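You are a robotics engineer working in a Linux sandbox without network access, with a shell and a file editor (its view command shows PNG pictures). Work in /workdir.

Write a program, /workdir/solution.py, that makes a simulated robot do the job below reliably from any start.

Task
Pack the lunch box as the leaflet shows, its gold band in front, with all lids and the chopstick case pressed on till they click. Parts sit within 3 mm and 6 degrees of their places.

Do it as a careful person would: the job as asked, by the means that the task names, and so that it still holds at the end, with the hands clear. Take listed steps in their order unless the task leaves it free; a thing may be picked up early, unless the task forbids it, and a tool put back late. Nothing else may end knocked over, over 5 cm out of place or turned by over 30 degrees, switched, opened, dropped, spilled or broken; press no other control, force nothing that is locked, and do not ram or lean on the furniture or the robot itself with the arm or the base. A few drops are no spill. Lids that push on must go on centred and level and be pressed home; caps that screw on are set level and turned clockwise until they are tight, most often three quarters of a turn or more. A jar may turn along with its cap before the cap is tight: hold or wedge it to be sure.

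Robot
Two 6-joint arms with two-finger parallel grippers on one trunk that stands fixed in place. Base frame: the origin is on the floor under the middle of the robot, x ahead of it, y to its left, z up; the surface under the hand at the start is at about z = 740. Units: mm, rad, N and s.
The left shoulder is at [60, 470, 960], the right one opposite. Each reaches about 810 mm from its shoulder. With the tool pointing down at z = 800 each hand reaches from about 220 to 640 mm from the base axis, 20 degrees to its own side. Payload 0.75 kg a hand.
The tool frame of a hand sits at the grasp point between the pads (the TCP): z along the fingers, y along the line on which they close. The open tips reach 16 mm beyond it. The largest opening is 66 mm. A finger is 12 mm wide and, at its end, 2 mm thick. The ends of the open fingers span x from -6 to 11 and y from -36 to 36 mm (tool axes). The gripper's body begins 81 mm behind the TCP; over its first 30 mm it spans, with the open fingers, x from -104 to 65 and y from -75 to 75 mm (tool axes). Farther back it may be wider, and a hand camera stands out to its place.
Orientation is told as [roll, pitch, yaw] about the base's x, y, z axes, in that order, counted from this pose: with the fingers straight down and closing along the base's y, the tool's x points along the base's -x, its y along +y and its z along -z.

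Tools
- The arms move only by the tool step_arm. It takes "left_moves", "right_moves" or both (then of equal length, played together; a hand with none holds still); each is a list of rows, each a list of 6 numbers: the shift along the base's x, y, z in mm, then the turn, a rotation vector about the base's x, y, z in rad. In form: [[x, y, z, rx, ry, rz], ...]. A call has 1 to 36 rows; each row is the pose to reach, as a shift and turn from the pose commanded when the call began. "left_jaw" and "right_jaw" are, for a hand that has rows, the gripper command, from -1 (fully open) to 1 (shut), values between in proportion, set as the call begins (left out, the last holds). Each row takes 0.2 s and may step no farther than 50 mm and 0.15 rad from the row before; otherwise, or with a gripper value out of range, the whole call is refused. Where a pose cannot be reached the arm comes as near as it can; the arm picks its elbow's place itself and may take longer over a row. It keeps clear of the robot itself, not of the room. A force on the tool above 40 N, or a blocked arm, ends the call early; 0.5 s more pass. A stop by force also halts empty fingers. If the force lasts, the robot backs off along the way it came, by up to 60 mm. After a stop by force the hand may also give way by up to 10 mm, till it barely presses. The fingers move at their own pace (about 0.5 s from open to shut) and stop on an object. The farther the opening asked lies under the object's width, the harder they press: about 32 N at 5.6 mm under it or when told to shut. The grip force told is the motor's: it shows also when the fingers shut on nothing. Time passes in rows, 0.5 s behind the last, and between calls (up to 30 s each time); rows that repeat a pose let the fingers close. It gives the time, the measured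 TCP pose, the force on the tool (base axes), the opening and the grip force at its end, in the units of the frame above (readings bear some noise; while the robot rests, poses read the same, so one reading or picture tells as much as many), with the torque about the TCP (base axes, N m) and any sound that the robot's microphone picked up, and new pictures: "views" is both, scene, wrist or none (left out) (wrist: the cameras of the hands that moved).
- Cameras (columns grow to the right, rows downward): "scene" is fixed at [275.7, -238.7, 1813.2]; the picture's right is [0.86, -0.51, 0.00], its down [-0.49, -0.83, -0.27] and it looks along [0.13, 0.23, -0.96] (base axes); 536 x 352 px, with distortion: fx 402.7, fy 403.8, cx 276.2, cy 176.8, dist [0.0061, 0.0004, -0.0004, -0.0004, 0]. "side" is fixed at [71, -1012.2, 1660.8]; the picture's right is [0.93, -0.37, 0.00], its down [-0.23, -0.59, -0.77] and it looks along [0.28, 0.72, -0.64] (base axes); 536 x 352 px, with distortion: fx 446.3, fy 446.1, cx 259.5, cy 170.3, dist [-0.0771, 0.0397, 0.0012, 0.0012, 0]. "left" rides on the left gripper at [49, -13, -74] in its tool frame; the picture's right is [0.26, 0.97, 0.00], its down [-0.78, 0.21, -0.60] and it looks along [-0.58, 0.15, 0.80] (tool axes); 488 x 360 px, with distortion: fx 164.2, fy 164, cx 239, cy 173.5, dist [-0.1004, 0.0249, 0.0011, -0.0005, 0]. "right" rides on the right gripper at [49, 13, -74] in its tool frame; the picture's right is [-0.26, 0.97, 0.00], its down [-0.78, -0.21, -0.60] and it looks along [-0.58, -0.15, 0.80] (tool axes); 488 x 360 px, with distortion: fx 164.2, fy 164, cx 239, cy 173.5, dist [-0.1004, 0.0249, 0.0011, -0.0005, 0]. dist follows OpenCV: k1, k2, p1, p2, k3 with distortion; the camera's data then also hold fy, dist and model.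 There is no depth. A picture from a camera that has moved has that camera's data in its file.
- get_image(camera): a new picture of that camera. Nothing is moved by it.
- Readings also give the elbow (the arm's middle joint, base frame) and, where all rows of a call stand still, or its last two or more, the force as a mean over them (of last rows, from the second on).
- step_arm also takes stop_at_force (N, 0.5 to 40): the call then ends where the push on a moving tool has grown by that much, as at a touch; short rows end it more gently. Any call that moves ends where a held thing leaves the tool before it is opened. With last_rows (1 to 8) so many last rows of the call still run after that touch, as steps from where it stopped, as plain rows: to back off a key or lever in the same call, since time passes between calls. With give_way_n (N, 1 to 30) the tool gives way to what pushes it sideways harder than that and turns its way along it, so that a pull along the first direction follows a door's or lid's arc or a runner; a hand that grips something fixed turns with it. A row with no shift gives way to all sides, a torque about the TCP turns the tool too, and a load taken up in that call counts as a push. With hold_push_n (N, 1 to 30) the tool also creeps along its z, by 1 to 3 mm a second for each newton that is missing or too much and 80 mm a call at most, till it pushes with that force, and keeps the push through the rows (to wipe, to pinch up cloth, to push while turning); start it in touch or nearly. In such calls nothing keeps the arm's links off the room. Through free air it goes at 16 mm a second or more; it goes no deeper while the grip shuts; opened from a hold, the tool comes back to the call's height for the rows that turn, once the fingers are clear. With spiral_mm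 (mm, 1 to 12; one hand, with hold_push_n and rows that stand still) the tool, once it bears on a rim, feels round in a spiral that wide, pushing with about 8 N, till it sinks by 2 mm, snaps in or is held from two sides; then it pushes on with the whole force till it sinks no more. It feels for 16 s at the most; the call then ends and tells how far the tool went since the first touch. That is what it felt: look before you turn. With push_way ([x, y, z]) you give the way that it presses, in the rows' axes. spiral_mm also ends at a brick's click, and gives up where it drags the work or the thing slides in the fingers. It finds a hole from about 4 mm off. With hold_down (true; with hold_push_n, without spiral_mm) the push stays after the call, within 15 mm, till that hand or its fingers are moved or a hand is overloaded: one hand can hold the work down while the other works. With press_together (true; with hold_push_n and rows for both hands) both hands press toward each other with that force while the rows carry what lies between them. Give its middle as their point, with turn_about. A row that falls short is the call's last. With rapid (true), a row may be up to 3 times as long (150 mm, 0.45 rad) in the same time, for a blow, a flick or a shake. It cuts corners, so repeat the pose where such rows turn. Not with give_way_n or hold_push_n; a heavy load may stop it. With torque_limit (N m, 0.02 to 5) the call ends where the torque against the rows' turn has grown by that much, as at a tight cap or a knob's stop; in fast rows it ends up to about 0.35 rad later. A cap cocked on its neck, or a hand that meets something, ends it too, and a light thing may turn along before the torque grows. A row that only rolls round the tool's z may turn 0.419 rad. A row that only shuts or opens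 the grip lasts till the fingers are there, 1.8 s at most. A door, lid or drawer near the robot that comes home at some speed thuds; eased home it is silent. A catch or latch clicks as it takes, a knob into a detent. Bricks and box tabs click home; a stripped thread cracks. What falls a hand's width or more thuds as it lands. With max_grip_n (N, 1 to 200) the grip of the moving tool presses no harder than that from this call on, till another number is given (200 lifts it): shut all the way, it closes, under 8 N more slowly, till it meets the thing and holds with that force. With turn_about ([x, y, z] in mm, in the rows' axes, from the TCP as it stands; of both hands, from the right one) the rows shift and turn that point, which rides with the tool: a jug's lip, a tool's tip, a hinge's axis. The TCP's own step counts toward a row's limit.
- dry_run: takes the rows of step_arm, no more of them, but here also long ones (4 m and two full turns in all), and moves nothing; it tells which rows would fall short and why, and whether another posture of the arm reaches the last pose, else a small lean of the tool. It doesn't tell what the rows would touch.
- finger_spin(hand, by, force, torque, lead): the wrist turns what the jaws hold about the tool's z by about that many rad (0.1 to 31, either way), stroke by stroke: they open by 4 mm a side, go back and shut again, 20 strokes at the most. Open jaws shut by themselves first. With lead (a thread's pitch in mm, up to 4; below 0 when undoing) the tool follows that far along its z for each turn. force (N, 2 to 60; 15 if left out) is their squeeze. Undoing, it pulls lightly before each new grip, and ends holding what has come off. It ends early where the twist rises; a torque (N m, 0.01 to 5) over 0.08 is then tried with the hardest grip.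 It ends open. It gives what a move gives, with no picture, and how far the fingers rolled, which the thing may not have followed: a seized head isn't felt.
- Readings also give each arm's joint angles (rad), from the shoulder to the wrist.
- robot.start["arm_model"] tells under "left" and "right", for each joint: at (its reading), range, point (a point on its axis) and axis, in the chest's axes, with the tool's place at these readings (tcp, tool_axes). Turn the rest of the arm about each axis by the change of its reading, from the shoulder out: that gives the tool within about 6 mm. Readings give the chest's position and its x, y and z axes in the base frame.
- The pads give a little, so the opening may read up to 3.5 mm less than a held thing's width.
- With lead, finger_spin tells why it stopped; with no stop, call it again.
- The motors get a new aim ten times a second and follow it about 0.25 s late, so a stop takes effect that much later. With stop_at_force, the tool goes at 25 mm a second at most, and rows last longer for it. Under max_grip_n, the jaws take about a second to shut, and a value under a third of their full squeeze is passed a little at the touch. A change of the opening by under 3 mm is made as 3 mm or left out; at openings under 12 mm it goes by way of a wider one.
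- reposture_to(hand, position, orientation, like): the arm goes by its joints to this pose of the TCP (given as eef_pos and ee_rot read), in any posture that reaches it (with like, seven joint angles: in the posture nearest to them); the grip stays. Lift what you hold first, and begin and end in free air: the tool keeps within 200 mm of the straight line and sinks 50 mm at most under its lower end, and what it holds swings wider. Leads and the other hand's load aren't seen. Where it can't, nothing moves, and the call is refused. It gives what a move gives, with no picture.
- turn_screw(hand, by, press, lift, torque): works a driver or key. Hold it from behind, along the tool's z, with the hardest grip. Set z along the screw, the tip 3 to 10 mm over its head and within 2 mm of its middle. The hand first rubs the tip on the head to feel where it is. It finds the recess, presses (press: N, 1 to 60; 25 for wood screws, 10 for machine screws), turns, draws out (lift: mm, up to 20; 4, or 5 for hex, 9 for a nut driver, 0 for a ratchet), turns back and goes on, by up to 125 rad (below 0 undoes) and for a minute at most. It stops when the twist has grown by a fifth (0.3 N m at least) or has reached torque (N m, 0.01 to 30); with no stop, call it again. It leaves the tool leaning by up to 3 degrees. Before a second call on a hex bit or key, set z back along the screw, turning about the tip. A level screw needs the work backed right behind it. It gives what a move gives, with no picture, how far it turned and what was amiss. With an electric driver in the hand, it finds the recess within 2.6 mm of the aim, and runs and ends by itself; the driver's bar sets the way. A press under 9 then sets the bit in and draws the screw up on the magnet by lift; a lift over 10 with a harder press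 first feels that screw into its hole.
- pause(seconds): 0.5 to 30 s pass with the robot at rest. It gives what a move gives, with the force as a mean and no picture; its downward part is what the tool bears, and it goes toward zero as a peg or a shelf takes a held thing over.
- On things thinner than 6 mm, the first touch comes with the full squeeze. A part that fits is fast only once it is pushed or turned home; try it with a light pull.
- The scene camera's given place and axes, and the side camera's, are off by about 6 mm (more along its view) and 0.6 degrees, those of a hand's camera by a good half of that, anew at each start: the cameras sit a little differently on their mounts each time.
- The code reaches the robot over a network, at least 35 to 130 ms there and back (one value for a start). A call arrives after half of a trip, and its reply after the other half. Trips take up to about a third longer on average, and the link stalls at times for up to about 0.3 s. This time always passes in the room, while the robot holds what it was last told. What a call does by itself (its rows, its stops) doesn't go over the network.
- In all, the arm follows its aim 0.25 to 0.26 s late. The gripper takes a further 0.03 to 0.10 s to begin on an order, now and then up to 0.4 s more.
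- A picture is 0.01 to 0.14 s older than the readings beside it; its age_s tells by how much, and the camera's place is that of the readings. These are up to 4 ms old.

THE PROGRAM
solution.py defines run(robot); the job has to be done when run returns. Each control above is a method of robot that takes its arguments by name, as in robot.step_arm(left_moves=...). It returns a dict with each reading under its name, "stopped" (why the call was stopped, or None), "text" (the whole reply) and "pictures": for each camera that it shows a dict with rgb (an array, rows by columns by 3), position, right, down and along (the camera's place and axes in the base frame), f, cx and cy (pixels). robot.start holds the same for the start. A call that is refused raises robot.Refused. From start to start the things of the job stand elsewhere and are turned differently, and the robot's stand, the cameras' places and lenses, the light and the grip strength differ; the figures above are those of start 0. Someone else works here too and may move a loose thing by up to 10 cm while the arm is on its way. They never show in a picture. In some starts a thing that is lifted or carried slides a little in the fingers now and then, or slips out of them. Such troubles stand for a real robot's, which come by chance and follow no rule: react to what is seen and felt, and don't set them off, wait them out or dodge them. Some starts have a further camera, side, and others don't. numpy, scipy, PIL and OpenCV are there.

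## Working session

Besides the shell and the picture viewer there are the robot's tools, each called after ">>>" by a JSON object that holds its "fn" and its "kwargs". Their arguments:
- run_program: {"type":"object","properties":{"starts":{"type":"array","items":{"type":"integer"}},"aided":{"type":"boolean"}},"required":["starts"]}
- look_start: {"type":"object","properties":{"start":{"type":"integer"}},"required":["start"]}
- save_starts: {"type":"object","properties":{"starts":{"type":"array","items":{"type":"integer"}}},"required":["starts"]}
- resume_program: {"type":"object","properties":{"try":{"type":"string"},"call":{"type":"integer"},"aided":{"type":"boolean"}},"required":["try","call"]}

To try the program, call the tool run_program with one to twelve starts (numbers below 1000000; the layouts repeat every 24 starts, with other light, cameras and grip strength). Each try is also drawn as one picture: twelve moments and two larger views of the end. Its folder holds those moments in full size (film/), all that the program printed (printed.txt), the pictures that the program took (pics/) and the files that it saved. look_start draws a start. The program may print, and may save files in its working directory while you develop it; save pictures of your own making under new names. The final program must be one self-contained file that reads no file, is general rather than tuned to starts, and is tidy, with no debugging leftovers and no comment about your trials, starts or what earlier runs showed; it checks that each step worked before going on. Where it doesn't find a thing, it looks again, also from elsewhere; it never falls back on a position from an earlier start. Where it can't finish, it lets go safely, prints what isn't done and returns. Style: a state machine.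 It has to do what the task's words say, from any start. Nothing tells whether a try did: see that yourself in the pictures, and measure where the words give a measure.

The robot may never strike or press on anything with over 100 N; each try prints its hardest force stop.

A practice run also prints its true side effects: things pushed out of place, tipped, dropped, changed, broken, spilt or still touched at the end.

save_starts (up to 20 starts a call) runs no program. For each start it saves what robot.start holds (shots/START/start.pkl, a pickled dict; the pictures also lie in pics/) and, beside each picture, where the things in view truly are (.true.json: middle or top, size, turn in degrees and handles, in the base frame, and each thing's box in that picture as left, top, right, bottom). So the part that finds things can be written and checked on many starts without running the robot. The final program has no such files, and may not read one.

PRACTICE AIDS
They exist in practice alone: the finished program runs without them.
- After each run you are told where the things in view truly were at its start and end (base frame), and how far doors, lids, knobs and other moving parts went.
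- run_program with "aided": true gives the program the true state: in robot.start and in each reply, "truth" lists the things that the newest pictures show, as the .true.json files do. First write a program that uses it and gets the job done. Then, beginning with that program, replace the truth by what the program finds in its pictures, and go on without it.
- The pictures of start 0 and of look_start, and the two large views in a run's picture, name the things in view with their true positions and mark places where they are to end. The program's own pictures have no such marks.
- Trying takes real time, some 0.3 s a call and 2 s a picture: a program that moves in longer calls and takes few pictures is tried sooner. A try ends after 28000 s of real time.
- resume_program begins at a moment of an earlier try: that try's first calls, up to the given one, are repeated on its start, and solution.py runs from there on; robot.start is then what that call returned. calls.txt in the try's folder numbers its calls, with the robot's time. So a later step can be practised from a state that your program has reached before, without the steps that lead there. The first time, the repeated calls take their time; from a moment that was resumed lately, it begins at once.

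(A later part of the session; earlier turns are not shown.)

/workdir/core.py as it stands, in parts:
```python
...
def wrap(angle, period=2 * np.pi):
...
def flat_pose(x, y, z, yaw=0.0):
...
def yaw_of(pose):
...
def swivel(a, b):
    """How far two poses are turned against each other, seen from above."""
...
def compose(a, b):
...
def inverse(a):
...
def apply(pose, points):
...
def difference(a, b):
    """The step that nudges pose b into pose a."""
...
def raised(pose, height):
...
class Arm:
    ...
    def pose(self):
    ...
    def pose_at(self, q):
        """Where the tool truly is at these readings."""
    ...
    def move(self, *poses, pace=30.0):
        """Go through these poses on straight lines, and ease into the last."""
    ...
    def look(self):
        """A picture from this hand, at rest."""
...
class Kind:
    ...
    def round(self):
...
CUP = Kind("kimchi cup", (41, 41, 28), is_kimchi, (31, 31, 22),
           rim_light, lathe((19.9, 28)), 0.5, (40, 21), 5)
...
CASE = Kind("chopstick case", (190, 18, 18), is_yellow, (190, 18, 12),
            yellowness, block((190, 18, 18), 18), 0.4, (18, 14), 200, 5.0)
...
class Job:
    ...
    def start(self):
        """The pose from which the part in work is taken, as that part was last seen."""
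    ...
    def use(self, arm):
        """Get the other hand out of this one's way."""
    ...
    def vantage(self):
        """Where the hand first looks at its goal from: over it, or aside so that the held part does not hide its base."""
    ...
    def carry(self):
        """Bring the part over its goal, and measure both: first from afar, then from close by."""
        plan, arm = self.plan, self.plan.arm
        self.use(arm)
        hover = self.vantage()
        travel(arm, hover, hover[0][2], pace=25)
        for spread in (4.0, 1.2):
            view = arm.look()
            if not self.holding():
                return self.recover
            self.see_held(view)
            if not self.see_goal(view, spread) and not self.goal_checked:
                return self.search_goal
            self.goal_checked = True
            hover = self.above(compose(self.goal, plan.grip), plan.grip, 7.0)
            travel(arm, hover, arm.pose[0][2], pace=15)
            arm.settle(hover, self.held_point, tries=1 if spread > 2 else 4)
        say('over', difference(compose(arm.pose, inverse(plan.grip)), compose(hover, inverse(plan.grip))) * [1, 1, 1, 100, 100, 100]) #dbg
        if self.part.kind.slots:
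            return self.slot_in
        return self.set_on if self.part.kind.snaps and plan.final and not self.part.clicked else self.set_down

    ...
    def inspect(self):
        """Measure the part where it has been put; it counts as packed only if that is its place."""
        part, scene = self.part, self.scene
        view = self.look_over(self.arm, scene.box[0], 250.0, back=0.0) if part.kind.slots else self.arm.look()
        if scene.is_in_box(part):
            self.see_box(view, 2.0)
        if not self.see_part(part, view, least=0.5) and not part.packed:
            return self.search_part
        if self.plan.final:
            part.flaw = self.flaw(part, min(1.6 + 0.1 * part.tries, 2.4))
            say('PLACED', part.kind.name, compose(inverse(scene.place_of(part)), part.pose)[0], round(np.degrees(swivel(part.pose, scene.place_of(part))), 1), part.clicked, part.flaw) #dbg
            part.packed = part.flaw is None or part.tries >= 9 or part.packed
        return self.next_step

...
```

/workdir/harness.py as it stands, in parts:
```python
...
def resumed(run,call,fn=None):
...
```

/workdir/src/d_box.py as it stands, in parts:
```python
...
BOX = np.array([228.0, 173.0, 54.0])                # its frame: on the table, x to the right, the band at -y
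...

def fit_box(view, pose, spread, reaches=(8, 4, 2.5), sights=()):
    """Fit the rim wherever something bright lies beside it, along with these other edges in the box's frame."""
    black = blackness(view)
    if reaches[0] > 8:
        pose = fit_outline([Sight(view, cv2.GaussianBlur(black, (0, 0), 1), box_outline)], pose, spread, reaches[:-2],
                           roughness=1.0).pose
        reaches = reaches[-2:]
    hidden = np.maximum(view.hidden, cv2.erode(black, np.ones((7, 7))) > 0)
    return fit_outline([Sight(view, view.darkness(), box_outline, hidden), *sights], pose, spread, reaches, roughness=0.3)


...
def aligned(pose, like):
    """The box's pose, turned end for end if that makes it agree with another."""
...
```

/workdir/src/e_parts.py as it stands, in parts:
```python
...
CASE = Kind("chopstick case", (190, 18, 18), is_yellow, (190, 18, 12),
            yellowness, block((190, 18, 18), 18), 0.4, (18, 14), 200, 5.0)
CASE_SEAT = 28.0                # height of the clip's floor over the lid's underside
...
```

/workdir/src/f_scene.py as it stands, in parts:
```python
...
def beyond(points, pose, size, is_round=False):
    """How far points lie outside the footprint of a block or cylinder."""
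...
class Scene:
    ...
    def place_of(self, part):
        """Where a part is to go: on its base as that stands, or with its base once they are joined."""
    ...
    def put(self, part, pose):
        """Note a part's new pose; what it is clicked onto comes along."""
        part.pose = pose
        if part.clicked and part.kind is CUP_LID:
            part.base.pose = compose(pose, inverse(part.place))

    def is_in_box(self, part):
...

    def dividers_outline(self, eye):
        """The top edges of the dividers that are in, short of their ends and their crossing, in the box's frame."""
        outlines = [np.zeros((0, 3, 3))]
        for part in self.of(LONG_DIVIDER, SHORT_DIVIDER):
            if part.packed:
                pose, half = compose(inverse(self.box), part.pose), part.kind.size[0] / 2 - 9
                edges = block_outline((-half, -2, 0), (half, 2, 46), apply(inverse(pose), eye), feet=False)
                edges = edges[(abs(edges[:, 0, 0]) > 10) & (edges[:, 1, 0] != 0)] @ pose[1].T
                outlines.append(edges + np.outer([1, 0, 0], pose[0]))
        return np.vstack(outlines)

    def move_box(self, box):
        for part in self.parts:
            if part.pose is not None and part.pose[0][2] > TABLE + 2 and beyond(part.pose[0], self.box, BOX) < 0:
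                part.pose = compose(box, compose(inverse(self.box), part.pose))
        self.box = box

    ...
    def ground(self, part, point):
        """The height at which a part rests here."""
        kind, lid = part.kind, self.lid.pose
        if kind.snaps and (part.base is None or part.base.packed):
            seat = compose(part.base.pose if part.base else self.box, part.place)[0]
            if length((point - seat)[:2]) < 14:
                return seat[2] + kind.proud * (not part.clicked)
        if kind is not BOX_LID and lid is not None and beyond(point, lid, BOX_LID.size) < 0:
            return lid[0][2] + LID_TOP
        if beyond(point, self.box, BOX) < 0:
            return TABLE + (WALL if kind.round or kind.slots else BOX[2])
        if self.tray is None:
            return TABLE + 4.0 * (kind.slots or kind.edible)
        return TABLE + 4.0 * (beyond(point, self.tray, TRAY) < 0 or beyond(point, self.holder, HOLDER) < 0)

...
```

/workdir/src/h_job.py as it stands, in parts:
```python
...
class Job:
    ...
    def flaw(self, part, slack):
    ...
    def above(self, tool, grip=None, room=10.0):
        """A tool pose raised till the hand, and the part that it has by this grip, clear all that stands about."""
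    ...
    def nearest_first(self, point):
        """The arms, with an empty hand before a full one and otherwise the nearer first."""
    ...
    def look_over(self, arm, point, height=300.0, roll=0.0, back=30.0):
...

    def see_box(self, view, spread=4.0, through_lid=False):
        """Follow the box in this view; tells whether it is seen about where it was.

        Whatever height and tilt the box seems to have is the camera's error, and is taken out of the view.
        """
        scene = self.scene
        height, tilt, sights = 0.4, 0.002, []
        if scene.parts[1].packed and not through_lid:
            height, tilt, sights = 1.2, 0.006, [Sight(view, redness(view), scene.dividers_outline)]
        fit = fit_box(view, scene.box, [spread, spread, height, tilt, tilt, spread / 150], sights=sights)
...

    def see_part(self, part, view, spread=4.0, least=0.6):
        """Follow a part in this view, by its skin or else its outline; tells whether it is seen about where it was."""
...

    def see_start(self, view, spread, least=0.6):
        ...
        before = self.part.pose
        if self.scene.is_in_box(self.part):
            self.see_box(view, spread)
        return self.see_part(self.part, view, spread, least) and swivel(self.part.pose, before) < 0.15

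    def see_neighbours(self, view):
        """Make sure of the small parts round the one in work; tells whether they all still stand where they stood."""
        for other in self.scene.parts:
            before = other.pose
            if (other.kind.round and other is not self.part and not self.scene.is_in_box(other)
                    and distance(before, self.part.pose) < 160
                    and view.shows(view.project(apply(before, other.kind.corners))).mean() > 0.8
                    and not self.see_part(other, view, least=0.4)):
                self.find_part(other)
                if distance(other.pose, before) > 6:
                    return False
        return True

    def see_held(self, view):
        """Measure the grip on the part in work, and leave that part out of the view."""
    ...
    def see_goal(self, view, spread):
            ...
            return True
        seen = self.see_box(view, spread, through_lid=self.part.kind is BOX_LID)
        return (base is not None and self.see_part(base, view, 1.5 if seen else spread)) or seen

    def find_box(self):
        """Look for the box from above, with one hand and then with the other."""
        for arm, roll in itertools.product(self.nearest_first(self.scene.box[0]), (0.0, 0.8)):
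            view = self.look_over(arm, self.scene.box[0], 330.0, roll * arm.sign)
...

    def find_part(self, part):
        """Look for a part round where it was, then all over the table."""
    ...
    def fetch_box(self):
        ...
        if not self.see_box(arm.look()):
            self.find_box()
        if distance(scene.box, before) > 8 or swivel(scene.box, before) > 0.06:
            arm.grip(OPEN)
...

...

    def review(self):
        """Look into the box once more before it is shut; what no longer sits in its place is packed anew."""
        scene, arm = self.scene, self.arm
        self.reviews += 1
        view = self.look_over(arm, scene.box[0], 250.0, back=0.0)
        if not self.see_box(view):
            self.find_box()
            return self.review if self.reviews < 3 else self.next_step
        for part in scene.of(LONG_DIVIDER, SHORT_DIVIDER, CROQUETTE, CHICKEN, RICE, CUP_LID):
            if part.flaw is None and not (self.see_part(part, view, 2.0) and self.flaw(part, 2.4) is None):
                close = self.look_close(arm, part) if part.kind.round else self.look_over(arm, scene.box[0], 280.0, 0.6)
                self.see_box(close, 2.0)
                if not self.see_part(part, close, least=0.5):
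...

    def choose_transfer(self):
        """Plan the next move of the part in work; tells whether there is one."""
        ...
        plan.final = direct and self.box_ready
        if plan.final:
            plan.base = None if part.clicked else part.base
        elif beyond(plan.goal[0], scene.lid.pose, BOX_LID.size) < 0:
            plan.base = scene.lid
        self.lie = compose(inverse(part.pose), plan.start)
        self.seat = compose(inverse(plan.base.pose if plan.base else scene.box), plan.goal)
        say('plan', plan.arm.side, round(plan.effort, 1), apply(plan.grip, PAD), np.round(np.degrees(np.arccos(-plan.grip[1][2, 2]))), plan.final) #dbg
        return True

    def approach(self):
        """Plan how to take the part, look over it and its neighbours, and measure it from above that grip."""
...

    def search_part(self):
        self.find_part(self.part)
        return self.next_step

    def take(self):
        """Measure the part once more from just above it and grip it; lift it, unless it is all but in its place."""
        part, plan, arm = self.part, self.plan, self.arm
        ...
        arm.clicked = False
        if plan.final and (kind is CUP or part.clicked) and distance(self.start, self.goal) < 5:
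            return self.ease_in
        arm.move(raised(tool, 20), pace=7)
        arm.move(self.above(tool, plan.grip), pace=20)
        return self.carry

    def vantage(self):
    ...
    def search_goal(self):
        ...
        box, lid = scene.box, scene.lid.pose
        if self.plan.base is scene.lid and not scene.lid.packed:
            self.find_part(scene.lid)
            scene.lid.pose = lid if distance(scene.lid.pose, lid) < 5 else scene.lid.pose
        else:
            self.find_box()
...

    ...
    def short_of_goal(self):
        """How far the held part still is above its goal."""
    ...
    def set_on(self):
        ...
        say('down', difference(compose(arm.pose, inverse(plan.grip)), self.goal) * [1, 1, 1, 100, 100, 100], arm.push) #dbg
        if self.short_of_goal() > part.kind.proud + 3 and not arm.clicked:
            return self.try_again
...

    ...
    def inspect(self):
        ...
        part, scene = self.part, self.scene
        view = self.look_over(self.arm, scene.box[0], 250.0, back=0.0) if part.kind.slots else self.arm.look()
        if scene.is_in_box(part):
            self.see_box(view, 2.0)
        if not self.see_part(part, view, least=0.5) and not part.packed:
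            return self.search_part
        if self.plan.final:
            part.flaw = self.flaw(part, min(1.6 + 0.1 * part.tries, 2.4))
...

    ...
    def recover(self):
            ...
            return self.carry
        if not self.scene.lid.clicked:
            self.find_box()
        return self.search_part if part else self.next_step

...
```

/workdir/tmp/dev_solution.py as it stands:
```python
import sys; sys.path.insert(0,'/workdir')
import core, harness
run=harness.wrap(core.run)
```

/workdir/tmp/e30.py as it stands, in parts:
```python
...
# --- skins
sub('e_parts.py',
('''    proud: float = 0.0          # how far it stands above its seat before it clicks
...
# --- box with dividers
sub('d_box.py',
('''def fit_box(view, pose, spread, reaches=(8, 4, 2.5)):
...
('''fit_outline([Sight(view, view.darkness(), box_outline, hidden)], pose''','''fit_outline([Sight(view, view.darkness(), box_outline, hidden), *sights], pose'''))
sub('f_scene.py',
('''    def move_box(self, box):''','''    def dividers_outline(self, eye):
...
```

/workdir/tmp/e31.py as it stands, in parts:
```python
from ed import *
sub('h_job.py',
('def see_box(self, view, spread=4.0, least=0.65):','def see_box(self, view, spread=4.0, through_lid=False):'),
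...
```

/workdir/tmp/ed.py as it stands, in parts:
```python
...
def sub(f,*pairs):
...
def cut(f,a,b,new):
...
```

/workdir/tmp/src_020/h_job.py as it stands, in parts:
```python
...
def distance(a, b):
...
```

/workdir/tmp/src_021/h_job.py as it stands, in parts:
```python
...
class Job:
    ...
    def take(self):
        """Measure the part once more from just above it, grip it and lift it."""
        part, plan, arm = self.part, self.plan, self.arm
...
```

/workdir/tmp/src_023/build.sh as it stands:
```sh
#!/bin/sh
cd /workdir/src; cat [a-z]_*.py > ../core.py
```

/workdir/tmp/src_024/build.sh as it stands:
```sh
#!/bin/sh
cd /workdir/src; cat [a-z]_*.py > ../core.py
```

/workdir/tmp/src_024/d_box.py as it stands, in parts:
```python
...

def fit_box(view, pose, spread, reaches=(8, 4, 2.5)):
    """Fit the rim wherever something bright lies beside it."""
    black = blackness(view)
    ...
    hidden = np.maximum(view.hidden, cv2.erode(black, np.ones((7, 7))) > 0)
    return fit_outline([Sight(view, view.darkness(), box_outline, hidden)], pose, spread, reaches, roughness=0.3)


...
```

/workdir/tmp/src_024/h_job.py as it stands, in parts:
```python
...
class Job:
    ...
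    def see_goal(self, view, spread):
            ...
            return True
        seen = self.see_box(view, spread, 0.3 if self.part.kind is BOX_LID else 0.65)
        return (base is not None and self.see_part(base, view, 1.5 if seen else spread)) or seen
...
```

View /workdir/tmp/a.png

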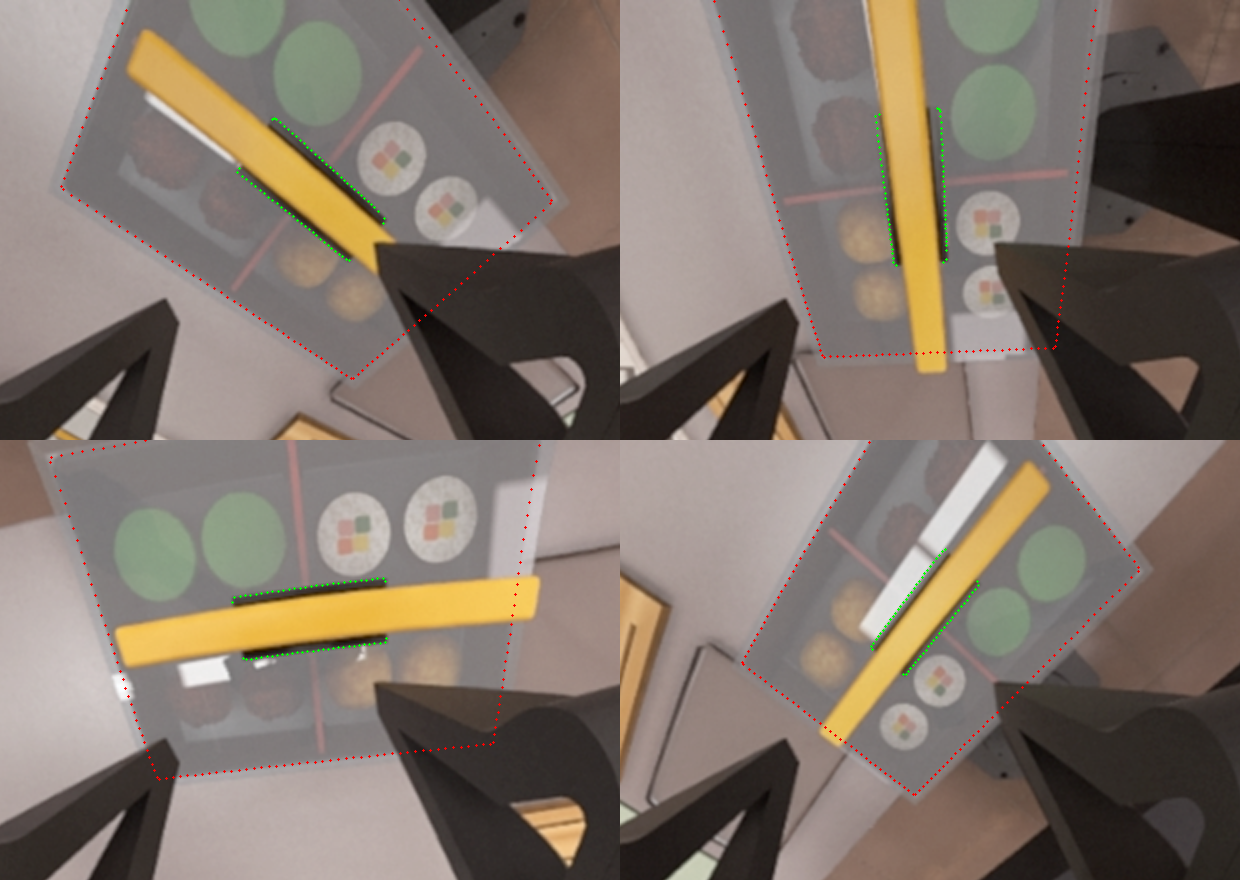

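```bash
cd /workdir/tmp && cat > e32.py <<'E'
from ed import *
sub('d_box.py',
('''def fit_box(view, pose, spread, reaches=(8, 4, 2.5), sights=()):
    """Fit the rim wherever something bright lies beside it, along with these other edges in the box's frame."""''','''def fit_box(view, pose, spread, reaches=(8, 4, 2.5)):
    """Fit the rim wherever something bright lies beside it."""'''),
('''box_outline, hidden), *sights], pose''','''box_outline, hidden)], pose'''))
cut('f_scene.py','    def dividers_outline','    def move_box','')
sub('f_scene.py',
('''        part.pose = pose
        if part.clicked and part.kind is CUP_LID:
''','''        if part.clicked and part is self.lid:
            self.move_box(aligned(compose(pose, inverse(part.place)), self.box))
        part.pose = pose
        if part.clicked and part.kind is CUP_LID:
'''),
('''        kind, lid = part.kind, self.lid.pose
''','''        kind, lid = part.kind, self.lid.pose
        if part.clicked and part is self.lid:
            return lid[0][2]
'''))
cut('h_job.py','    def see_box(','    def see_part(','''    def look_across(self, arm, flip=False):
        """A view from over the box's middle, with its length across the picture."""
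        box = self.scene.box
        toward = arm.shoulder - box[0]
        roll = wrap(yaw_of(box) + np.pi / 2 - np.arctan2(toward[1], toward[0]), np.pi)
        return self.look_over(arm, box[0], 260.0, roll - flip * np.pi * np.sign(roll), back=0.0)

    def see_box(self, view, spread=4.0, least=0.65):
        """Follow the box in this view; tells whether it is seen about where it was."""
        fit = fit_box(view, self.scene.box, [spread, spread, 0.4, 0.002, 0.002, spread / 150])
        say('box', view.arm.side, difference(fit.pose, self.scene.box)[[0, 1, 2, 5]] * [1, 1, 1, 100], round(fit.support, 2), fit.count, round(np.linalg.eigvalsh(fit.information[:2, :2])[0], 1)) #dbg
        if fit.support < least or fit.count < 16:
            return False
        self.scene.move_box(flat_pose(*fit.pose[0][:2], TABLE, yaw_of(fit.pose)))
        return True

''')
cut('h_job.py','    def review(','    def choose_transfer','''    def review(self):
        """Look into the box once more before it is shut; what no longer sits in its place is packed anew."""
        self.reviews += 1
        self.find_box()
        parts = [part for part in self.scene.parts[:-2] if part.kind is not CUP and part.flaw is None]
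        seen = self.see_contents(parts, [self.look_across(arm) for arm in self.nearest_first(self.scene.box[0])])
        for part in parts:
            part.packed = part in seen and self.flaw(part, 2.0 + 0.15 * self.reviews) is None
            say('REVIEW', part.kind.name, compose(inverse(self.scene.place_of(part)), part.pose)[0], part.packed) #dbg
        return self.next_step

''')
sub('h_job.py',
('self.see_box(view, spread, through_lid=self.part.kind is BOX_LID)','self.see_box(view, spread, 0.3 if self.part.kind is BOX_LID else 0.65)'),
('''    def look_across(self, arm, flip=False):''','''    def look_across(self, arm):'''),
('roll - flip * np.pi * np.sign(roll), back','roll, back'),
('''        if self.scene.is_in_box(self.part):
            self.see_box(view, spread)
        return self.see_part(self.part, view, spread, least) and swivel(self.part.pose, before) < 0.15
''','''        if self.scene.is_in_box(self.part):
            self.see_box(view, spread)
        return self.see_part(self.part, view, spread, least) and swivel(self.part.pose, before) < 0.15

    def see_contents(self, parts, views):
        """Measure parts against the box, as the mean over the views that show both; gives those that any does."""
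        scene, spots = self.scene, {}
        for view in views:
            for part in parts if self.see_box(view, 3.0) else ():
                if self.see_part(part, view, 3.0, least=0.5):
                    spots.setdefault(part, []).append(apply(inverse(scene.box), part.pose[0]))
        for part, seen in spots.items():
            say('spots', part.kind.name, *(s[:2] - (part.base or part).place[0][:2] for s in seen)) #dbg
            scene.put(part, (apply(scene.box, np.mean(seen, 0)), part.pose[1]))
        return list(spots)
'''),
('''        if plan.final:
            plan.base = None if part.clicked else part.base
''','''        if plan.final and self.is_all_but_there():
            plan.base = part
        elif plan.final:
            plan.base = None if part.clicked else part.base
'''),
('''    def approach(self):''','''    def is_all_but_there(self):
        """Whether the part in work needs no more than a small shift, which is then reckoned from the part itself."""
        part, plan = self.part, self.plan
        loose = part.kind.edible or part.kind in (CUP, CASE) or part.clicked
        return loose and distance(plan.start, plan.goal) < 9 and swivel(plan.start, plan.goal) < 0.15

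    def approach(self):'''),
('''        self.seat = compose(inverse(plan.base.pose if plan.base else scene.box), plan.goal)
''','''        self.seat = compose(inverse(plan.base.pose if plan.base else scene.box), plan.goal)
        say('  short', plan.base is part, distance(plan.start, plan.goal), swivel(plan.start, plan.goal)) #dbg
'''),
('''        """Measure the part once more from just above it and grip it; lift it, unless it is all but in its place."""''',
'''        """Measure the part once more from just above it, grip it and lift it."""'''),
('''        if plan.final and (kind is CUP or part.clicked) and distance(self.start, self.goal) < 5:
            return self.ease_in
        arm.move(raised(tool, 20), pace=7)
        arm.move(self.above(tool, plan.grip), pace=20)
        return self.carry
''','''        if plan.base is part:
            return self.shift
        arm.move(raised(tool, 20), pace=7)
        arm.move(self.above(tool, plan.grip), pace=20)
        return self.carry

    def shift(self):
        """Get ready for a small shift.  A food is lifted just clear, and seen for how it has turned in the grip."""
        plan, arm = self.plan, self.arm
        if self.part.kind.edible:
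            grip = plan.grip
            arm.move(raised(arm.pose_at(arm.aim), 6), pace=3)
            self.see_held(arm.look())
            plan.grip = compose(flat_pose(0, 0, 0, yaw_of(compose(plan.grip, inverse(grip)))), grip)
        return self.set_on if self.part.kind is CASE else self.ease_in
'''),
('''        if self.plan.base is scene.lid and not scene.lid.packed:
            self.find_part(scene.lid)
            scene.lid.pose = lid if distance(scene.lid.pose, lid) < 5 else scene.lid.pose
''','''        if self.plan.base is scene.lid:
            self.find_part(scene.lid)
            scene.put(scene.lid, lid if distance(scene.lid.pose, lid) < 5 else scene.lid.pose)
'''),
('''        view = self.look_over(self.arm, scene.box[0], 250.0, back=0.0) if part.kind.slots else self.arm.look()
        if scene.is_in_box(part):
            self.see_box(view, 2.0)
        if not self.see_part(part, view, least=0.5) and not part.packed:
            return self.search_part
''','''        if part.packed or part is scene.lid or not self.plan.final:
            seen = self.see_part(part, self.arm.look(), least=0.5) or part.packed
        elif part.kind is CASE:
            view = self.look_across(self.arm)
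            seen = self.see_part(scene.lid, view) and self.see_part(part, view)
        else:
            seen = self.see_contents([part], [self.arm.look(), self.look_across(self.arm)])
        if not seen:
            return self.search_part
'''),
('''    def search_part(self):
        self.find_part(self.part)
''','''    def search_part(self):
        """Look for the part in work, and first for the box if it was last seen in or on that."""
        if beyond(self.part.pose[0], self.scene.box, BOX) < 0:
            self.find_box()
        self.find_part(self.part)
'''),
('''        """Look for the box from above, with one hand and then with the other."""
''','''        """Look for the box from above, with one hand and then with the other; once it is shut, for its lid."""
        if self.scene.lid.clicked:
            return self.find_part(self.scene.lid)
'''),
('''        if not self.scene.lid.clicked:
            self.find_box()
        return self.search_part if part''','''        self.find_box()
        return self.search_part if part'''))
E
python e32.py; cd ../src; grep -n "class Plan" -A14 g_plan.py; grep -n "^def plan_transfer" -A52 g_plan.py; grep -n "^def plan_route" -A22 g_plan.py
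```

```text
90:def plan_transfer(arms, kind, start, goal, solids):
91-    best = Transfer()
92-    starts, goals = alike(kind, start, True), alike(kind, goal, False)
93-    for (effort, grip), arm in itertools.product(grips(kind), arms):
94-        if effort >= best.effort:
95-            break
96-        putting, end = easiest(arm, grip, goals, solids, kind.pinch[0], 4.0)
97-        if effort + putting < best.effort:
98-            taking, begin = easiest(arm, grip, starts, solids, kind.pinch[0], 8.0)
99-            if effort + putting + taking < best.effort:
100-                best = Transfer(effort + putting + taking, arm, grip, begin, end)
101-    return best
102-
103-
104-def parking(scene, part):
105-    """Free places to stand a small part for a while: on the box's lid or the tray, and in the box once that is divided."""
106-    spots = []
107-    if part.kind in (CUP, CUP_LID) and not scene.lid.packed:
108-        spots += [compose(scene.lid.pose, flat_pose(x, y, LID_TOP)) for x in (-86, -29, 29, 86) for y in (-56, 56)]
109-    if part.kind.edible:
110-        spots += [compose(scene.tray, flat_pose(x, y, 4.0)) for x in (-68, 0, 68) for y in (-40, 40)]
111-    if part.kind.round and scene.of(SHORT_DIVIDER)[0].packed:
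112-        spots += [compose(scene.box, other.place) for other in scene.of(RICE, CUP) if other is not part]
113-    others = [other for other in scene.parts if other not in (part, scene.lid)]
114-    return [spot for spot in spots if distance(spot, part.pose) > 12
115-            and all(beyond(spot[0], other.pose, other.kind.size, other.kind.round) > 26 for other in others)]
116-
117-
118-def plan_route(scene, arms, part, goals):
119-    """The first transfer on the easiest way to one of the goals: straight there, or by way of a parking place.
120-
121-    Gives the transfer, and whether it ends at a goal.
122-    """
123-    solids = scene.solids(without=[part, part.base] if part.clicked else [part])
124-
125-    def onward(start):
126-        return min((plan_transfer(arms, part.kind, start, goal, solids) for goal in goals), key=lambda t: t.effort)
127-    direct = onward(part.pose)
128-    best = direct.effort, direct, True
129-    for spot in parking(scene, part) if direct.effort > 16 else ():
130-        first = plan_transfer(arms, part.kind, part.pose, spot, solids)
131-        if first.effort + 8 < best[0]:
132-            best = min(best, (first.effort + 8 + onward(spot).effort, first, False), key=lambda option: option[0])
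133-    return best[1:]
134-
135-
136-def box_room(scene, box):
137-    """How far the box in this pose keeps from the things that stay where they are."""
138-    edge = footprint(box, BOX)
139-    fixed = [(scene.tray, TRAY), (scene.holder, HOLDER)] + [(part.pose, part.kind.size) for part in scene.of(BOX_LID, CASE)]
140-    return min(min(beyond(edge, pose, size).min(), beyond(footprint(pose, size), box, BOX).min()) for pose, size in fixed)
141-
142-
118:def plan_route(scene, arms, part, goals):
119-    """The first transfer on the easiest way to one of the goals: straight there, or by way of a parking place.
120-
121-    Gives the transfer, and whether it ends at a goal.
122-    """
123-    solids = scene.solids(without=[part, part.base] if part.clicked else [part])
124-
125-    def onward(start):
126-        return min((plan_transfer(arms, part.kind, start, goal, solids) for goal in goals), key=lambda t: t.effort)
127-    direct = onward(part.pose)
128-    best = direct.effort, direct, True
129-    for spot in parking(scene, part) if direct.effort > 16 else ():
130-        first = plan_transfer(arms, part.kind, part.pose, spot, solids)
131-        if first.effort + 8 < best[0]:
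132-            best = min(best, (first.effort + 8 + onward(spot).effort, first, False), key=lambda option: option[0])
133-    return best[1:]
134-
135-
136-def box_room(scene, box):
137-    """How far the box in this pose keeps from the things that stay where they are."""
138-    edge = footprint(box, BOX)
139-    fixed = [(scene.tray, TRAY), (scene.holder, HOLDER)] + [(part.pose, part.kind.size) for part in scene.of(BOX_LID, CASE)]
140-    return min(min(beyond(edge, pose, size).min(), beyond(footprint(pose, size), box, BOX).min()) for pose, size in fixed)
```

```bash
cd /workdir/src; sed -n 1,89p g_plan.py
```

```text
# ---------------------------------------------------------------- planning

PAD = np.array([2.5, 0.0, 12.0])                    # where the pads meet a part, tool axes
LEANS = np.radians([0, 5, -5, 10, -10, 15, -15, 20, -20, 25, 30, 35])
ASKEW = 12.0                                        # the effort of holding a food otherwise than square
TRAY_SHIFT = 34.0                                   # how far the tray may be drawn aside
HOVER = 75.0                                        # the most that a hand rises straight above a grip


def finger_points():
    rows = [(2.5 + x * (5.5 + 0.33 * d), y * min(2 + 0.4 * d, 27), 16 - d)
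            for d in np.r_[0:48:3, 48:90:10] for x in np.linspace(-1, 1, 3 + d // 7) for y in (0, 0.5, 1)]
    return np.array(rows)


FINGER = finger_points()
PALM = np.array([(x, y, -81.0) for x in np.linspace(-104, 65, 12) for y in np.linspace(-75, 75, 11)]
                + [(x, y, -62.0) for x in (35, 50, 65) for y in (-30, -15, 0, 15, 30)])


def hand_points(width):
    """Points on the fingers and on the gripper's body, tool axes."""
    finger = FINGER + [0, width / 2, 0]
    return np.vstack([finger, finger * [1, -1, 1], PALM])


def pinching(point, yaw, lean):
    """The tool's pose with the pads at this point."""
    tool = hand_turn(yaw, lean)
    return np.array(point, float) - tool @ PAD, tool


def grips(kind):
    """(effort, the tool's pose in the part's frame) for each way to hold a part, the easiest first."""
    offsets = {LONG_DIVIDER: (20, 35, 50, 65, 80, 95), SHORT_DIVIDER: (20, 30, 40, 50, 60)}.get(kind, (0,))
    yaws = (0.0,) if kind in (CUP, CUP_LID) else (0.0, np.pi)
    found = [((lean / 0.2) ** 2 + (offset / 40) ** 2, pinching((side * offset, 0, kind.pinch[1]), yaw, lean))
             for offset in offsets for side in ((1, -1) if offset else (1,)) for yaw in yaws for lean in LEANS]
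    if kind.edible:
        found += [(ASKEW + (lean / 0.2) ** 2, pinching((0, 0, kind.pinch[1]), yaw, lean))
                  for yaw in np.radians(np.arange(15, 360, 15)) for lean in (0.0, 0.25)]
    return sorted(found, key=lambda option: option[0])


def alike(kind, pose, tilted):
    """(effort, pose) for the poses in which a part may be taken to lie; tilted ones right themselves in the grip."""
    if kind in (CUP, CUP_LID):
        return [(0.0, (pose[0], rot_z(yaw))) for yaw in np.radians(np.arange(0, 360, 15))]
    if not tilted:
        return [(0.0, compose(pose, flat_pose(0, 0, 0, yaw))) for yaw in ((0,) if kind.round else (0, np.pi))]
    pivot = kind.pinch[1] * UP
    return [((tilt / 0.05) ** 2, compose(pose, (pivot - turn([tilt, 0, 0]) @ pivot, turn([tilt, 0, 0]))))
            for tilt in np.radians([0, 4, -4, 8, -8, 12, -12, 16, -16, 20, -20])]


def strain(arm, pose):
    """How hard a pose is on the arm, coming from above."""
    margin = min(arm.margin(pose), arm.margin(raised(pose, HOVER)))
    return np.inf if margin < 1 else 20 / (margin + 4) + 0.2 * arm.joints(pose)[5] ** 2


def easiest(arm, grip, poses, solids, width, room):
    """The least effort, and its part pose, with which the hand has this grip on one of the poses.

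    The fingers are to have some clearance at this opening, and should have room mm more.
    """
    best, points = (np.inf, None), apply(grip, hand_points(width))
    for effort, pose in sorted(((e + strain(arm, compose(p, grip)), p) for e, p in poses), key=lambda option: option[0]):
        if effort >= best[0]:
            break
        gap = clearance(apply(pose, points), solids)
        effort += 4 * max(0.0, 1 - gap / room) ** 2
        if gap > -1.5 and effort < best[0]:
            best = effort, pose
    return best


@dataclass
class Transfer:
    """How one hand takes a part and where it puts it; grip is the tool's pose in the part's frame."""
    effort: float = np.inf
    arm: Arm = None
    grip: tuple = None
    start: tuple = None
    goal: tuple = None
    final: bool = False         # whether the goal is the part's place, and not a stop on the way
    base: Part = None           # the part on which the goal lies, if any
```

```bash
cd /workdir/tmp && cat > e33.py <<'E'
from ed import *
sub('h_job.py',
('''        loose = part.kind.edible or part.kind in (CUP, CASE) or part.clicked
        return loose and distance(plan.start, plan.goal) < 9 and swivel(plan.start, plan.goal) < 0.15
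''','''        square = (part.kind.edible or part.kind is CASE) and swivel(plan.start, plan.goal) < 0.15
        return (square or part.kind is CUP or part.clicked) and distance(plan.start, plan.goal) < 9 and plan.start[1][2, 2] > 0.999
'''),
('''        plan, arm = self.plan, self.plan.arm
        self.use(arm)
        hover = self.vantage()
''','''        plan, arm = self.plan, self.plan.arm
        if plan.base is self.part:
            return self.put_back
        self.use(arm)
        hover = self.vantage()
'''),
('min(1.6 + 0.1 * part.tries, 2.4)','min(1.35 + 0.1 * part.tries, 2.4)'))
sub('g_plan.py',("# the part on which the goal lies, if any","# the part from which the goal is reckoned, if not from the box"))
E
python e33.py && cd .. && sh src/build.sh && cat > solution.py <<'E'
import sys; sys.path.insert(0,'/workdir')
import core, harness, numpy as np
def f(job):
    job.resume=job.inspect; job.run()
run=harness.resumed('025_start1',1437,f)
E
```

```text
(no output)
```

>>> {"fn": "resume_program", "kwargs": {"try": "025_start1", "call": 1437, "aided": true}}

```text
start 1: the program ran to its end; ended at 2386 s after 46 calls; force stops 0; side effects: none; picture: runs/027_start1/film.png
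truly, at the start (base frame, mm): lunch box middle [557.0, -67.0, 767.0], turned -85.0 degrees; long divider middle [630.0, 204.0, 767.0], turned -88.0 degrees; short divider middle [582.0, 202.0, 767.0], turned -88.0 degrees; small croquette middle [405.0, 267.0, 757.0], turned -88.0 degrees; small croquette middle [485.0, 269.0, 757.0], turned -88.0 degrees; chicken bite middle [408.0, 198.0, 760.0], turned -88.0 degrees; chicken bite middle [488.0, 200.0, 760.0], turned -88.0 degrees; rice roll slice middle [410.0, 131.0, 755.0], turned -88.0 degrees; rice roll slice middle [490.0, 133.0, 755.0], turned -88.0 degrees; kimchi cup middle [402.0, 34.0, 754.0], turned 53.0 degrees; kimchi cup middle [392.0, -64.0, 754.0], turned 96.0 degrees; cup lid middle [349.0, -150.0, 745.0], turned -177.0 degrees; cup lid middle [405.0, -224.0, 745.0], turned -94.0 degrees; lunch box lid middle [631.0, -357.0, 757.0], turned -68.0 degrees; chopstick case middle [430.0, -382.0, 749.0], turned 71.0 degrees; steel food tray middle [448.0, 200.0, 745.0], turned -88.0 degrees
truly, at the end (base frame, mm): lunch box middle [384.0, -39.0, 767.0], turned -92.0 degrees; long divider middle [385.0, -39.0, 767.0], turned -92.0 degrees; short divider middle [384.0, -39.0, 767.0], turned -2.0 degrees; small croquette middle [427.0, -10.0, 757.0], turned -92.0 degrees; small croquette middle [428.0, 39.0, 757.0], turned -91.0 degrees; chicken bite middle [423.0, -122.0, 760.0], turned -93.0 degrees; chicken bite middle [426.0, -70.0, 760.0], turned -92.0 degrees; rice roll slice middle [345.0, -8.0, 755.0], turned -92.0 degrees; rice roll slice middle [344.0, 42.0, 755.0], turned -92.0 degrees; kimchi cup middle [341.0, -69.0, 758.0], turned 96.0 degrees; cup lid middle [338.0, -120.0,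 771.0], turned -133.0 degrees; cup lid middle [341.0, -69.0, 771.0], turned -80.0 degrees; lunch box lid middle [384.0, -39.0, 804.0], turned 88.0 degrees; chopstick case middle [384.0, -39.0, 824.0], turned 88.0 degrees; steel food tray middle [448.0, 200.0, 745.0], turned -88.0 degrees; pizza box left lid wing middle [412.0, -627.0, 741.0], turned to 0.0 degrees (shut 90.0, open 0.0)
truly, parts that move: pizza box left lid wing turns from 90 (shut) to 0 (open) degrees: 0 at the start, 0 to 0 on the way, 0 at the end; pizza box lid flap turns from 90 (shut) to 0 (open) degrees: 0 at the start, 0 to 0 on the way, 0 at the end
Not done: the chopstick case is 3.1 mm and 1 degrees off its place.
```

```bash
cd /workdir && cp tmp/dev_solution.py solution.py; cut -c1-150 runs/027_start1/dbg.txt | grep -v "  sink"
```

```text
[1437 0s] STATE inspect chopstick case
[1440 2325s] part box lid right [ 0.6 -0.8 -0.1  0.4] 1.0 60
[1440 2325s] part chopstick case right [ 1.5  1.4 -0.9  0.2] 0.92 152
[1440 2325s] PLACED chopstick case [-2.2 -0.8  5. ] 180.0 False is not clicked home
[1440 2325s] STATE next_step chopstick case
[1440 2325s] STATE approach chopstick case
[1440 2325s]   short True 2.354288350340497 0.00021641799788163496
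[1440 2325s] plan right 1.6 [ 0.  0. 14.] 0.0 True
[1443 2330s] part chopstick case right [-0.8  0.1 -0.5 -0.2] 0.94 95
[1446 2334s] part chopstick case right [-0.7 -0.9 -1.4  0.1] 0.98 125
[1446 2334s] STATE take chopstick case
[1449 2337s] part chopstick case right [-0.2 -0.1 -1.1 -0.1] 0.98 128
[1454 2347s]   nudge [ 0.3 -0.6  0.3] 1.6 3.7
[1455 2350s] gripped 16.8 33.0 [ 1.   0.1  1.5 -0.   0.1 -0.4]
[1455 2350s] STATE shift chopstick case
[1455 2350s] STATE set_on chopstick case
[1456 2351s]   nudge [ 0.  -3.   0.6] 8.3 -3.9
[1457 2352s]   nudge [ 0.2 -1.7  0.2] 8.7 -3.8
[1458 2353s]   nudge [ 0.2 -1.6  0.2] 9.0 -3.7
[1459 2354s]   nudge [-0.2 -0.5  0.2] 9.2 -3.0
[1462 2358s] down [ 0.4 -0.5  7.  -0.5 -0.6 -0.1] 2.9
[1474 2370s] KEY heard snap
[1474 2370s] pressed [ 0.8 -1.4  3.9 -0.6 -0.4 -0.4] 19.2
[1475 2371s] STATE release chopstick case
[1479 2378s] STATE inspect chopstick case
[1481 2379s] part chopstick case right [-1.1  2.2  0.9 -1.3] 0.98 129
[1481 2379s] PLACED chopstick case [-1.3 -2.8  0. ] 179.1 True is 3.1 mm and 1 degrees off its place
[1481 2379s] STATE next_step chopstick case
[1481 2379s] STATE finish 
```

```bash
cd /workdir/tmp && cat > e34.py <<'E'
from ed import *
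sub('e_parts.py',('0.4, (18, 14), 200, 5.0)','0.4, (18, 14), 200, 0.5)'))
sub('h_job.py',
('self.short_of_goal() > part.kind.proud + 3 and','self.short_of_goal() > (8 if part.kind is CASE else 5) and'),
('''        if part.packed or part is scene.lid or not self.plan.final:
            seen = self.see_part(part, self.arm.look(), least=0.5) or part.packed
''','''        if part is scene.lid or not self.plan.final:
            seen = self.see_part(part, self.arm.look(), least=0.5)
'''),
('''        if not seen:
            return self.search_part
        if self.plan.final''','''        if not seen and not part.packed:
            return self.search_part
        if self.plan.final'''))
E
python e34.py && cd .. && sh src/build.sh
```

```text
(no output)
```

>>> {"fn": "run_program", "kwargs": {"starts": [4,8,11], "aided": true}}

```text
start 4: the program ran to its end; ended at 1777 s after 1118 calls; force stops 0; side effects: none; picture: runs/028_start4/film.png
truly, at the start (base frame, mm): lunch box middle [497.0, -26.0, 767.0], turned -84.0 degrees; long divider middle [623.0, 255.0, 767.0], turned -94.0 degrees; short divider middle [575.0, 258.0, 767.0], turned -94.0 degrees; small croquette middle [346.0, 319.0, 757.0], turned -87.0 degrees; small croquette middle [426.0, 323.0, 757.0], turned -87.0 degrees; chicken bite middle [350.0, 250.0, 760.0], turned -87.0 degrees; chicken bite middle [430.0, 254.0, 760.0], turned -87.0 degrees; rice roll slice middle [354.0, 183.0, 755.0], turned -87.0 degrees; rice roll slice middle [434.0, 187.0, 755.0], turned -87.0 degrees; kimchi cup middle [320.0, 85.0, 754.0], turned -47.0 degrees; kimchi cup middle [299.0, -277.0, 754.0], turned 59.0 degrees; cup lid middle [317.0, -51.0, 745.0], turned 74.0 degrees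; cup lid middle [315.0, -194.0, 745.0], turned -100.0 degrees; lunch box lid middle [514.0, -308.0, 757.0], turned -97.0 degrees; chopstick case middle [370.0, -336.0, 749.0], turned -86.0 degrees; steel food tray middle [390.0, 253.0, 745.0], turned -87.0 degrees
truly, at the end (base frame, mm): lunch box middle [329.0, 14.0, 767.0], turned -90.0 degrees; long divider middle [329.0, 14.0, 767.0], turned -90.0 degrees; short divider middle [329.0, 14.0, 767.0], turned 0.0 degrees; small croquette middle [370.0, 45.0, 757.0], turned -90.0 degrees; small croquette middle [369.0, 96.0, 757.0], turned -89.0 degrees; chicken bite middle [372.0, -68.0, 760.0], turned -90.0 degrees; chicken bite middle [371.0, -16.0, 760.0], turned -88.0 degrees; rice roll slice middle [286.0, 94.0, 755.0], turned -90.0 degrees; rice roll slice middle [287.0, 44.0, 755.0], turned -90.0 degrees; kimchi cup middle [286.0, -17.0, 758.0], turned -18.0 degrees; kimchi cup middle [288.0, -68.0, 758.0], turned 150.0 degrees; cup lid middle [286.0, -17.0, 772.0], turned 73.0 degrees; cup lid middle [288.0, -68.0, 771.0], turned -25.0 degrees; lunch box lid middle [329.0, 14.0, 804.0], turned -90.0 degrees; chopstick case middle [329.0, 14.0, 824.0], turned -90.0 degrees; steel food tray middle [390.0, 253.0, 745.0], turned -87.0 degrees
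truly, parts that move: pizza box left lid wing turns from 90 (shut) to 0 (open) degrees: 0 at the start, 0 to 0 on the way, 0 at the end; pizza box lid flap turns from 90 (shut) to 0 (open) degrees: 0 at the start, 0 to 0 on the way, 0 at the end

start 8: the program ran to its end; ended at 759 s after 414 calls; force stops 0; side effects: none; picture: runs/028_start8/film.png
truly, at the start (base frame, mm): lunch box middle [548.0, -34.0, 767.0], turned -91.0 degrees; long divider middle [611.0, 241.0, 767.0], turned -100.0 degrees; short divider middle [563.0, 249.0, 767.0], turned -100.0 degrees; small croquette middle [309.0, 320.0, 757.0], turned -91.0 degrees; small croquette middle [389.0, 318.0, 757.0], turned -91.0 degrees; chicken bite middle [309.0, 250.0, 760.0], turned -91.0 degrees; chicken bite middle [389.0, 249.0, 760.0], turned -91.0 degrees; rice roll slice middle [308.0, 183.0, 755.0], turned -91.0 degrees; rice roll slice middle [388.0, 182.0, 755.0], turned -91.0 degrees; kimchi cup middle [382.0, -11.0, 754.0], turned -131.0 degrees; kimchi cup middle [382.0, 69.0, 754.0], turned 6.0 degrees; cup lid middle [299.0, -92.0, 745.0], turned -75.0 degrees; cup lid middle [374.0, -140.0, 745.0], turned -111.0 degrees; lunch box lid middle [538.0, -304.0, 757.0], turned -82.0 degrees; chopstick case middle [344.0, -352.0, 749.0], turned -115.0 degrees; steel food tray middle [349.0, 251.0, 745.0], turned -91.0 degrees
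truly, at the end (base frame, mm): lunch box middle [349.0, -44.0, 767.0], turned -90.0 degrees; long divider middle [611.0, 241.0, 767.0], turned -100.0 degrees; short divider middle [563.0, 249.0, 767.0], turned -100.0 degrees; small croquette middle [310.0, 319.0, 757.0], turned -91.0 degrees; small croquette middle [390.0, 318.0, 757.0], turned -91.0 degrees; chicken bite middle [309.0, 250.0, 760.0], turned -91.0 degrees; chicken bite middle [389.0, 249.0, 760.0], turned -91.0 degrees; rice roll slice middle [308.0, 183.0, 755.0], turned -91.0 degrees; rice roll slice middle [388.0, 182.0, 755.0], turned -91.0 degrees; kimchi cup middle [494.0, -397.0, 765.0], turned -175.0 degrees; kimchi cup middle [469.0, -227.0, 765.0], turned -25.0 degrees; cup lid middle [485.0, -341.0, 756.0], turned -30.0 degrees; cup lid middle [477.0, -284.0, 756.0], turned -96.0 degrees; lunch box lid middle [538.0, -304.0, 757.0], turned -82.0 degrees; chopstick case middle [344.0, -352.0, 749.0], turned -115.0 degrees; steel food tray middle [349.0, 250.0, 745.0], turned -91.0 degrees
truly, parts that move: pizza box left lid wing turns from 90 (shut) to 0 (open) degrees: 0 at the start, 0 to 0 on the way, 0 at the end; pizza box lid flap turns from 90 (shut) to 0 (open) degrees: 0 at the start, 0 to 0 on the way, 0 at the end
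Giving up: the long divider does not get to its place.
Not done: the long divider is not packed.
Not done: the short divider is not packed.
Not done: the croquette is not packed.
Not done: the croquette is not packed.
Not done: the chicken bite is not packed.
Not done: the chicken bite is not packed.
Not done: the rice roll is not packed.
Not done: the rice roll is not packed.
Not done: the kimchi cup is not packed.
Not done: the kimchi cup is not packed.
Not done: the cup lid is not packed.
Not done: the cup lid is not packed.
Not done: the box lid is not packed.
Not done: the chopstick case is not packed.

start 11: the program ran to its end; ended at 1452 s after 789 calls; force stops 0; side effects: none; picture: runs/028_start11/film.png
truly, at the start (base frame, mm): lunch box middle [548.0, -22.0, 767.0], turned -79.0 degrees; long divider middle [636.0, 250.0, 767.0], turned -83.0 degrees; short divider middle [589.0, 243.0, 767.0], turned -83.0 degrees; small croquette middle [397.0, 314.0, 757.0], turned -95.0 degrees; small croquette middle [477.0, 307.0, 757.0], turned -95.0 degrees; chicken bite middle [392.0, 246.0, 760.0], turned -95.0 degrees; chicken bite middle [471.0, 238.0, 760.0], turned -95.0 degrees; rice roll slice middle [385.0, 179.0, 755.0], turned -95.0 degrees; rice roll slice middle [465.0, 171.0, 755.0], turned -95.0 degrees; kimchi cup middle [357.0, -24.0, 754.0], turned 68.0 degrees; kimchi cup middle [362.0, 69.0, 754.0], turned 110.0 degrees; cup lid middle [343.0, -113.0, 745.0], turned -81.0 degrees; cup lid middle [357.0, -189.0, 745.0], turned -69.0 degrees; lunch box lid middle [581.0, -300.0, 757.0], turned -102.0 degrees; chopstick case middle [391.0, -340.0, 749.0], turned -111.0 degrees; steel food tray middle [431.0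, 243.0, 745.0], turned -95.0 degrees
truly, at the end (base frame, mm): lunch box middle [382.0, 3.0, 767.0], turned -90.0 degrees; long divider middle [383.0, 3.0, 767.0], turned -90.0 degrees; short divider middle [383.0, 3.0, 767.0], turned 0.0 degrees; small croquette middle [424.0, 32.0, 757.0], turned -91.0 degrees; small croquette middle [425.0, 84.0, 757.0], turned -90.0 degrees; chicken bite middle [424.0, -79.0, 760.0], turned -91.0 degrees; chicken bite middle [425.0, -28.0, 760.0], turned -90.0 degrees; rice roll slice middle [385.0, 179.0, 755.0], turned -95.0 degrees; rice roll slice middle [352.0, 57.0, 765.0], turned -90.0 degrees; kimchi cup middle [508.0, -371.0, 765.0], turned 23.0 degrees; kimchi cup middle [532.0, -259.0, 765.0], turned 80.0 degrees; cup lid middle [520.0, -317.0, 756.0], turned -81.0 degrees; cup lid middle [357.0, -189.0, 745.0], turned -69.0 degrees; lunch box lid middle [581.0, -300.0, 757.0], turned -102.0 degrees; chopstick case middle [391.0, -340.0, 749.0], turned -111.0 degrees; pizza box left lid wing middle [412.0, -577.0, 741.0], turned to 0.0 degrees (shut 90.0, open 0.0)
truly, parts that move: pizza box left lid wing turns from 90 (shut) to 0 (open) degrees: 0 at the start, 0 to 0 on the way, 0 at the end; pizza box lid flap turns from 90 (shut) to 0 (open) degrees: 0 at the start, 0 to 0 on the way, 0 at the end
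Giving up: the rice roll is not found again.
Not done: the rice roll is not packed.
Not done: the rice roll is not packed.
Not done: the kimchi cup is not packed.
Not done: the kimchi cup is not packed.
Not done: the cup lid is not packed.
Not done: the cup lid is not packed.
Not done: the box lid is not packed.
Not done: the chopstick case is not packed.
```

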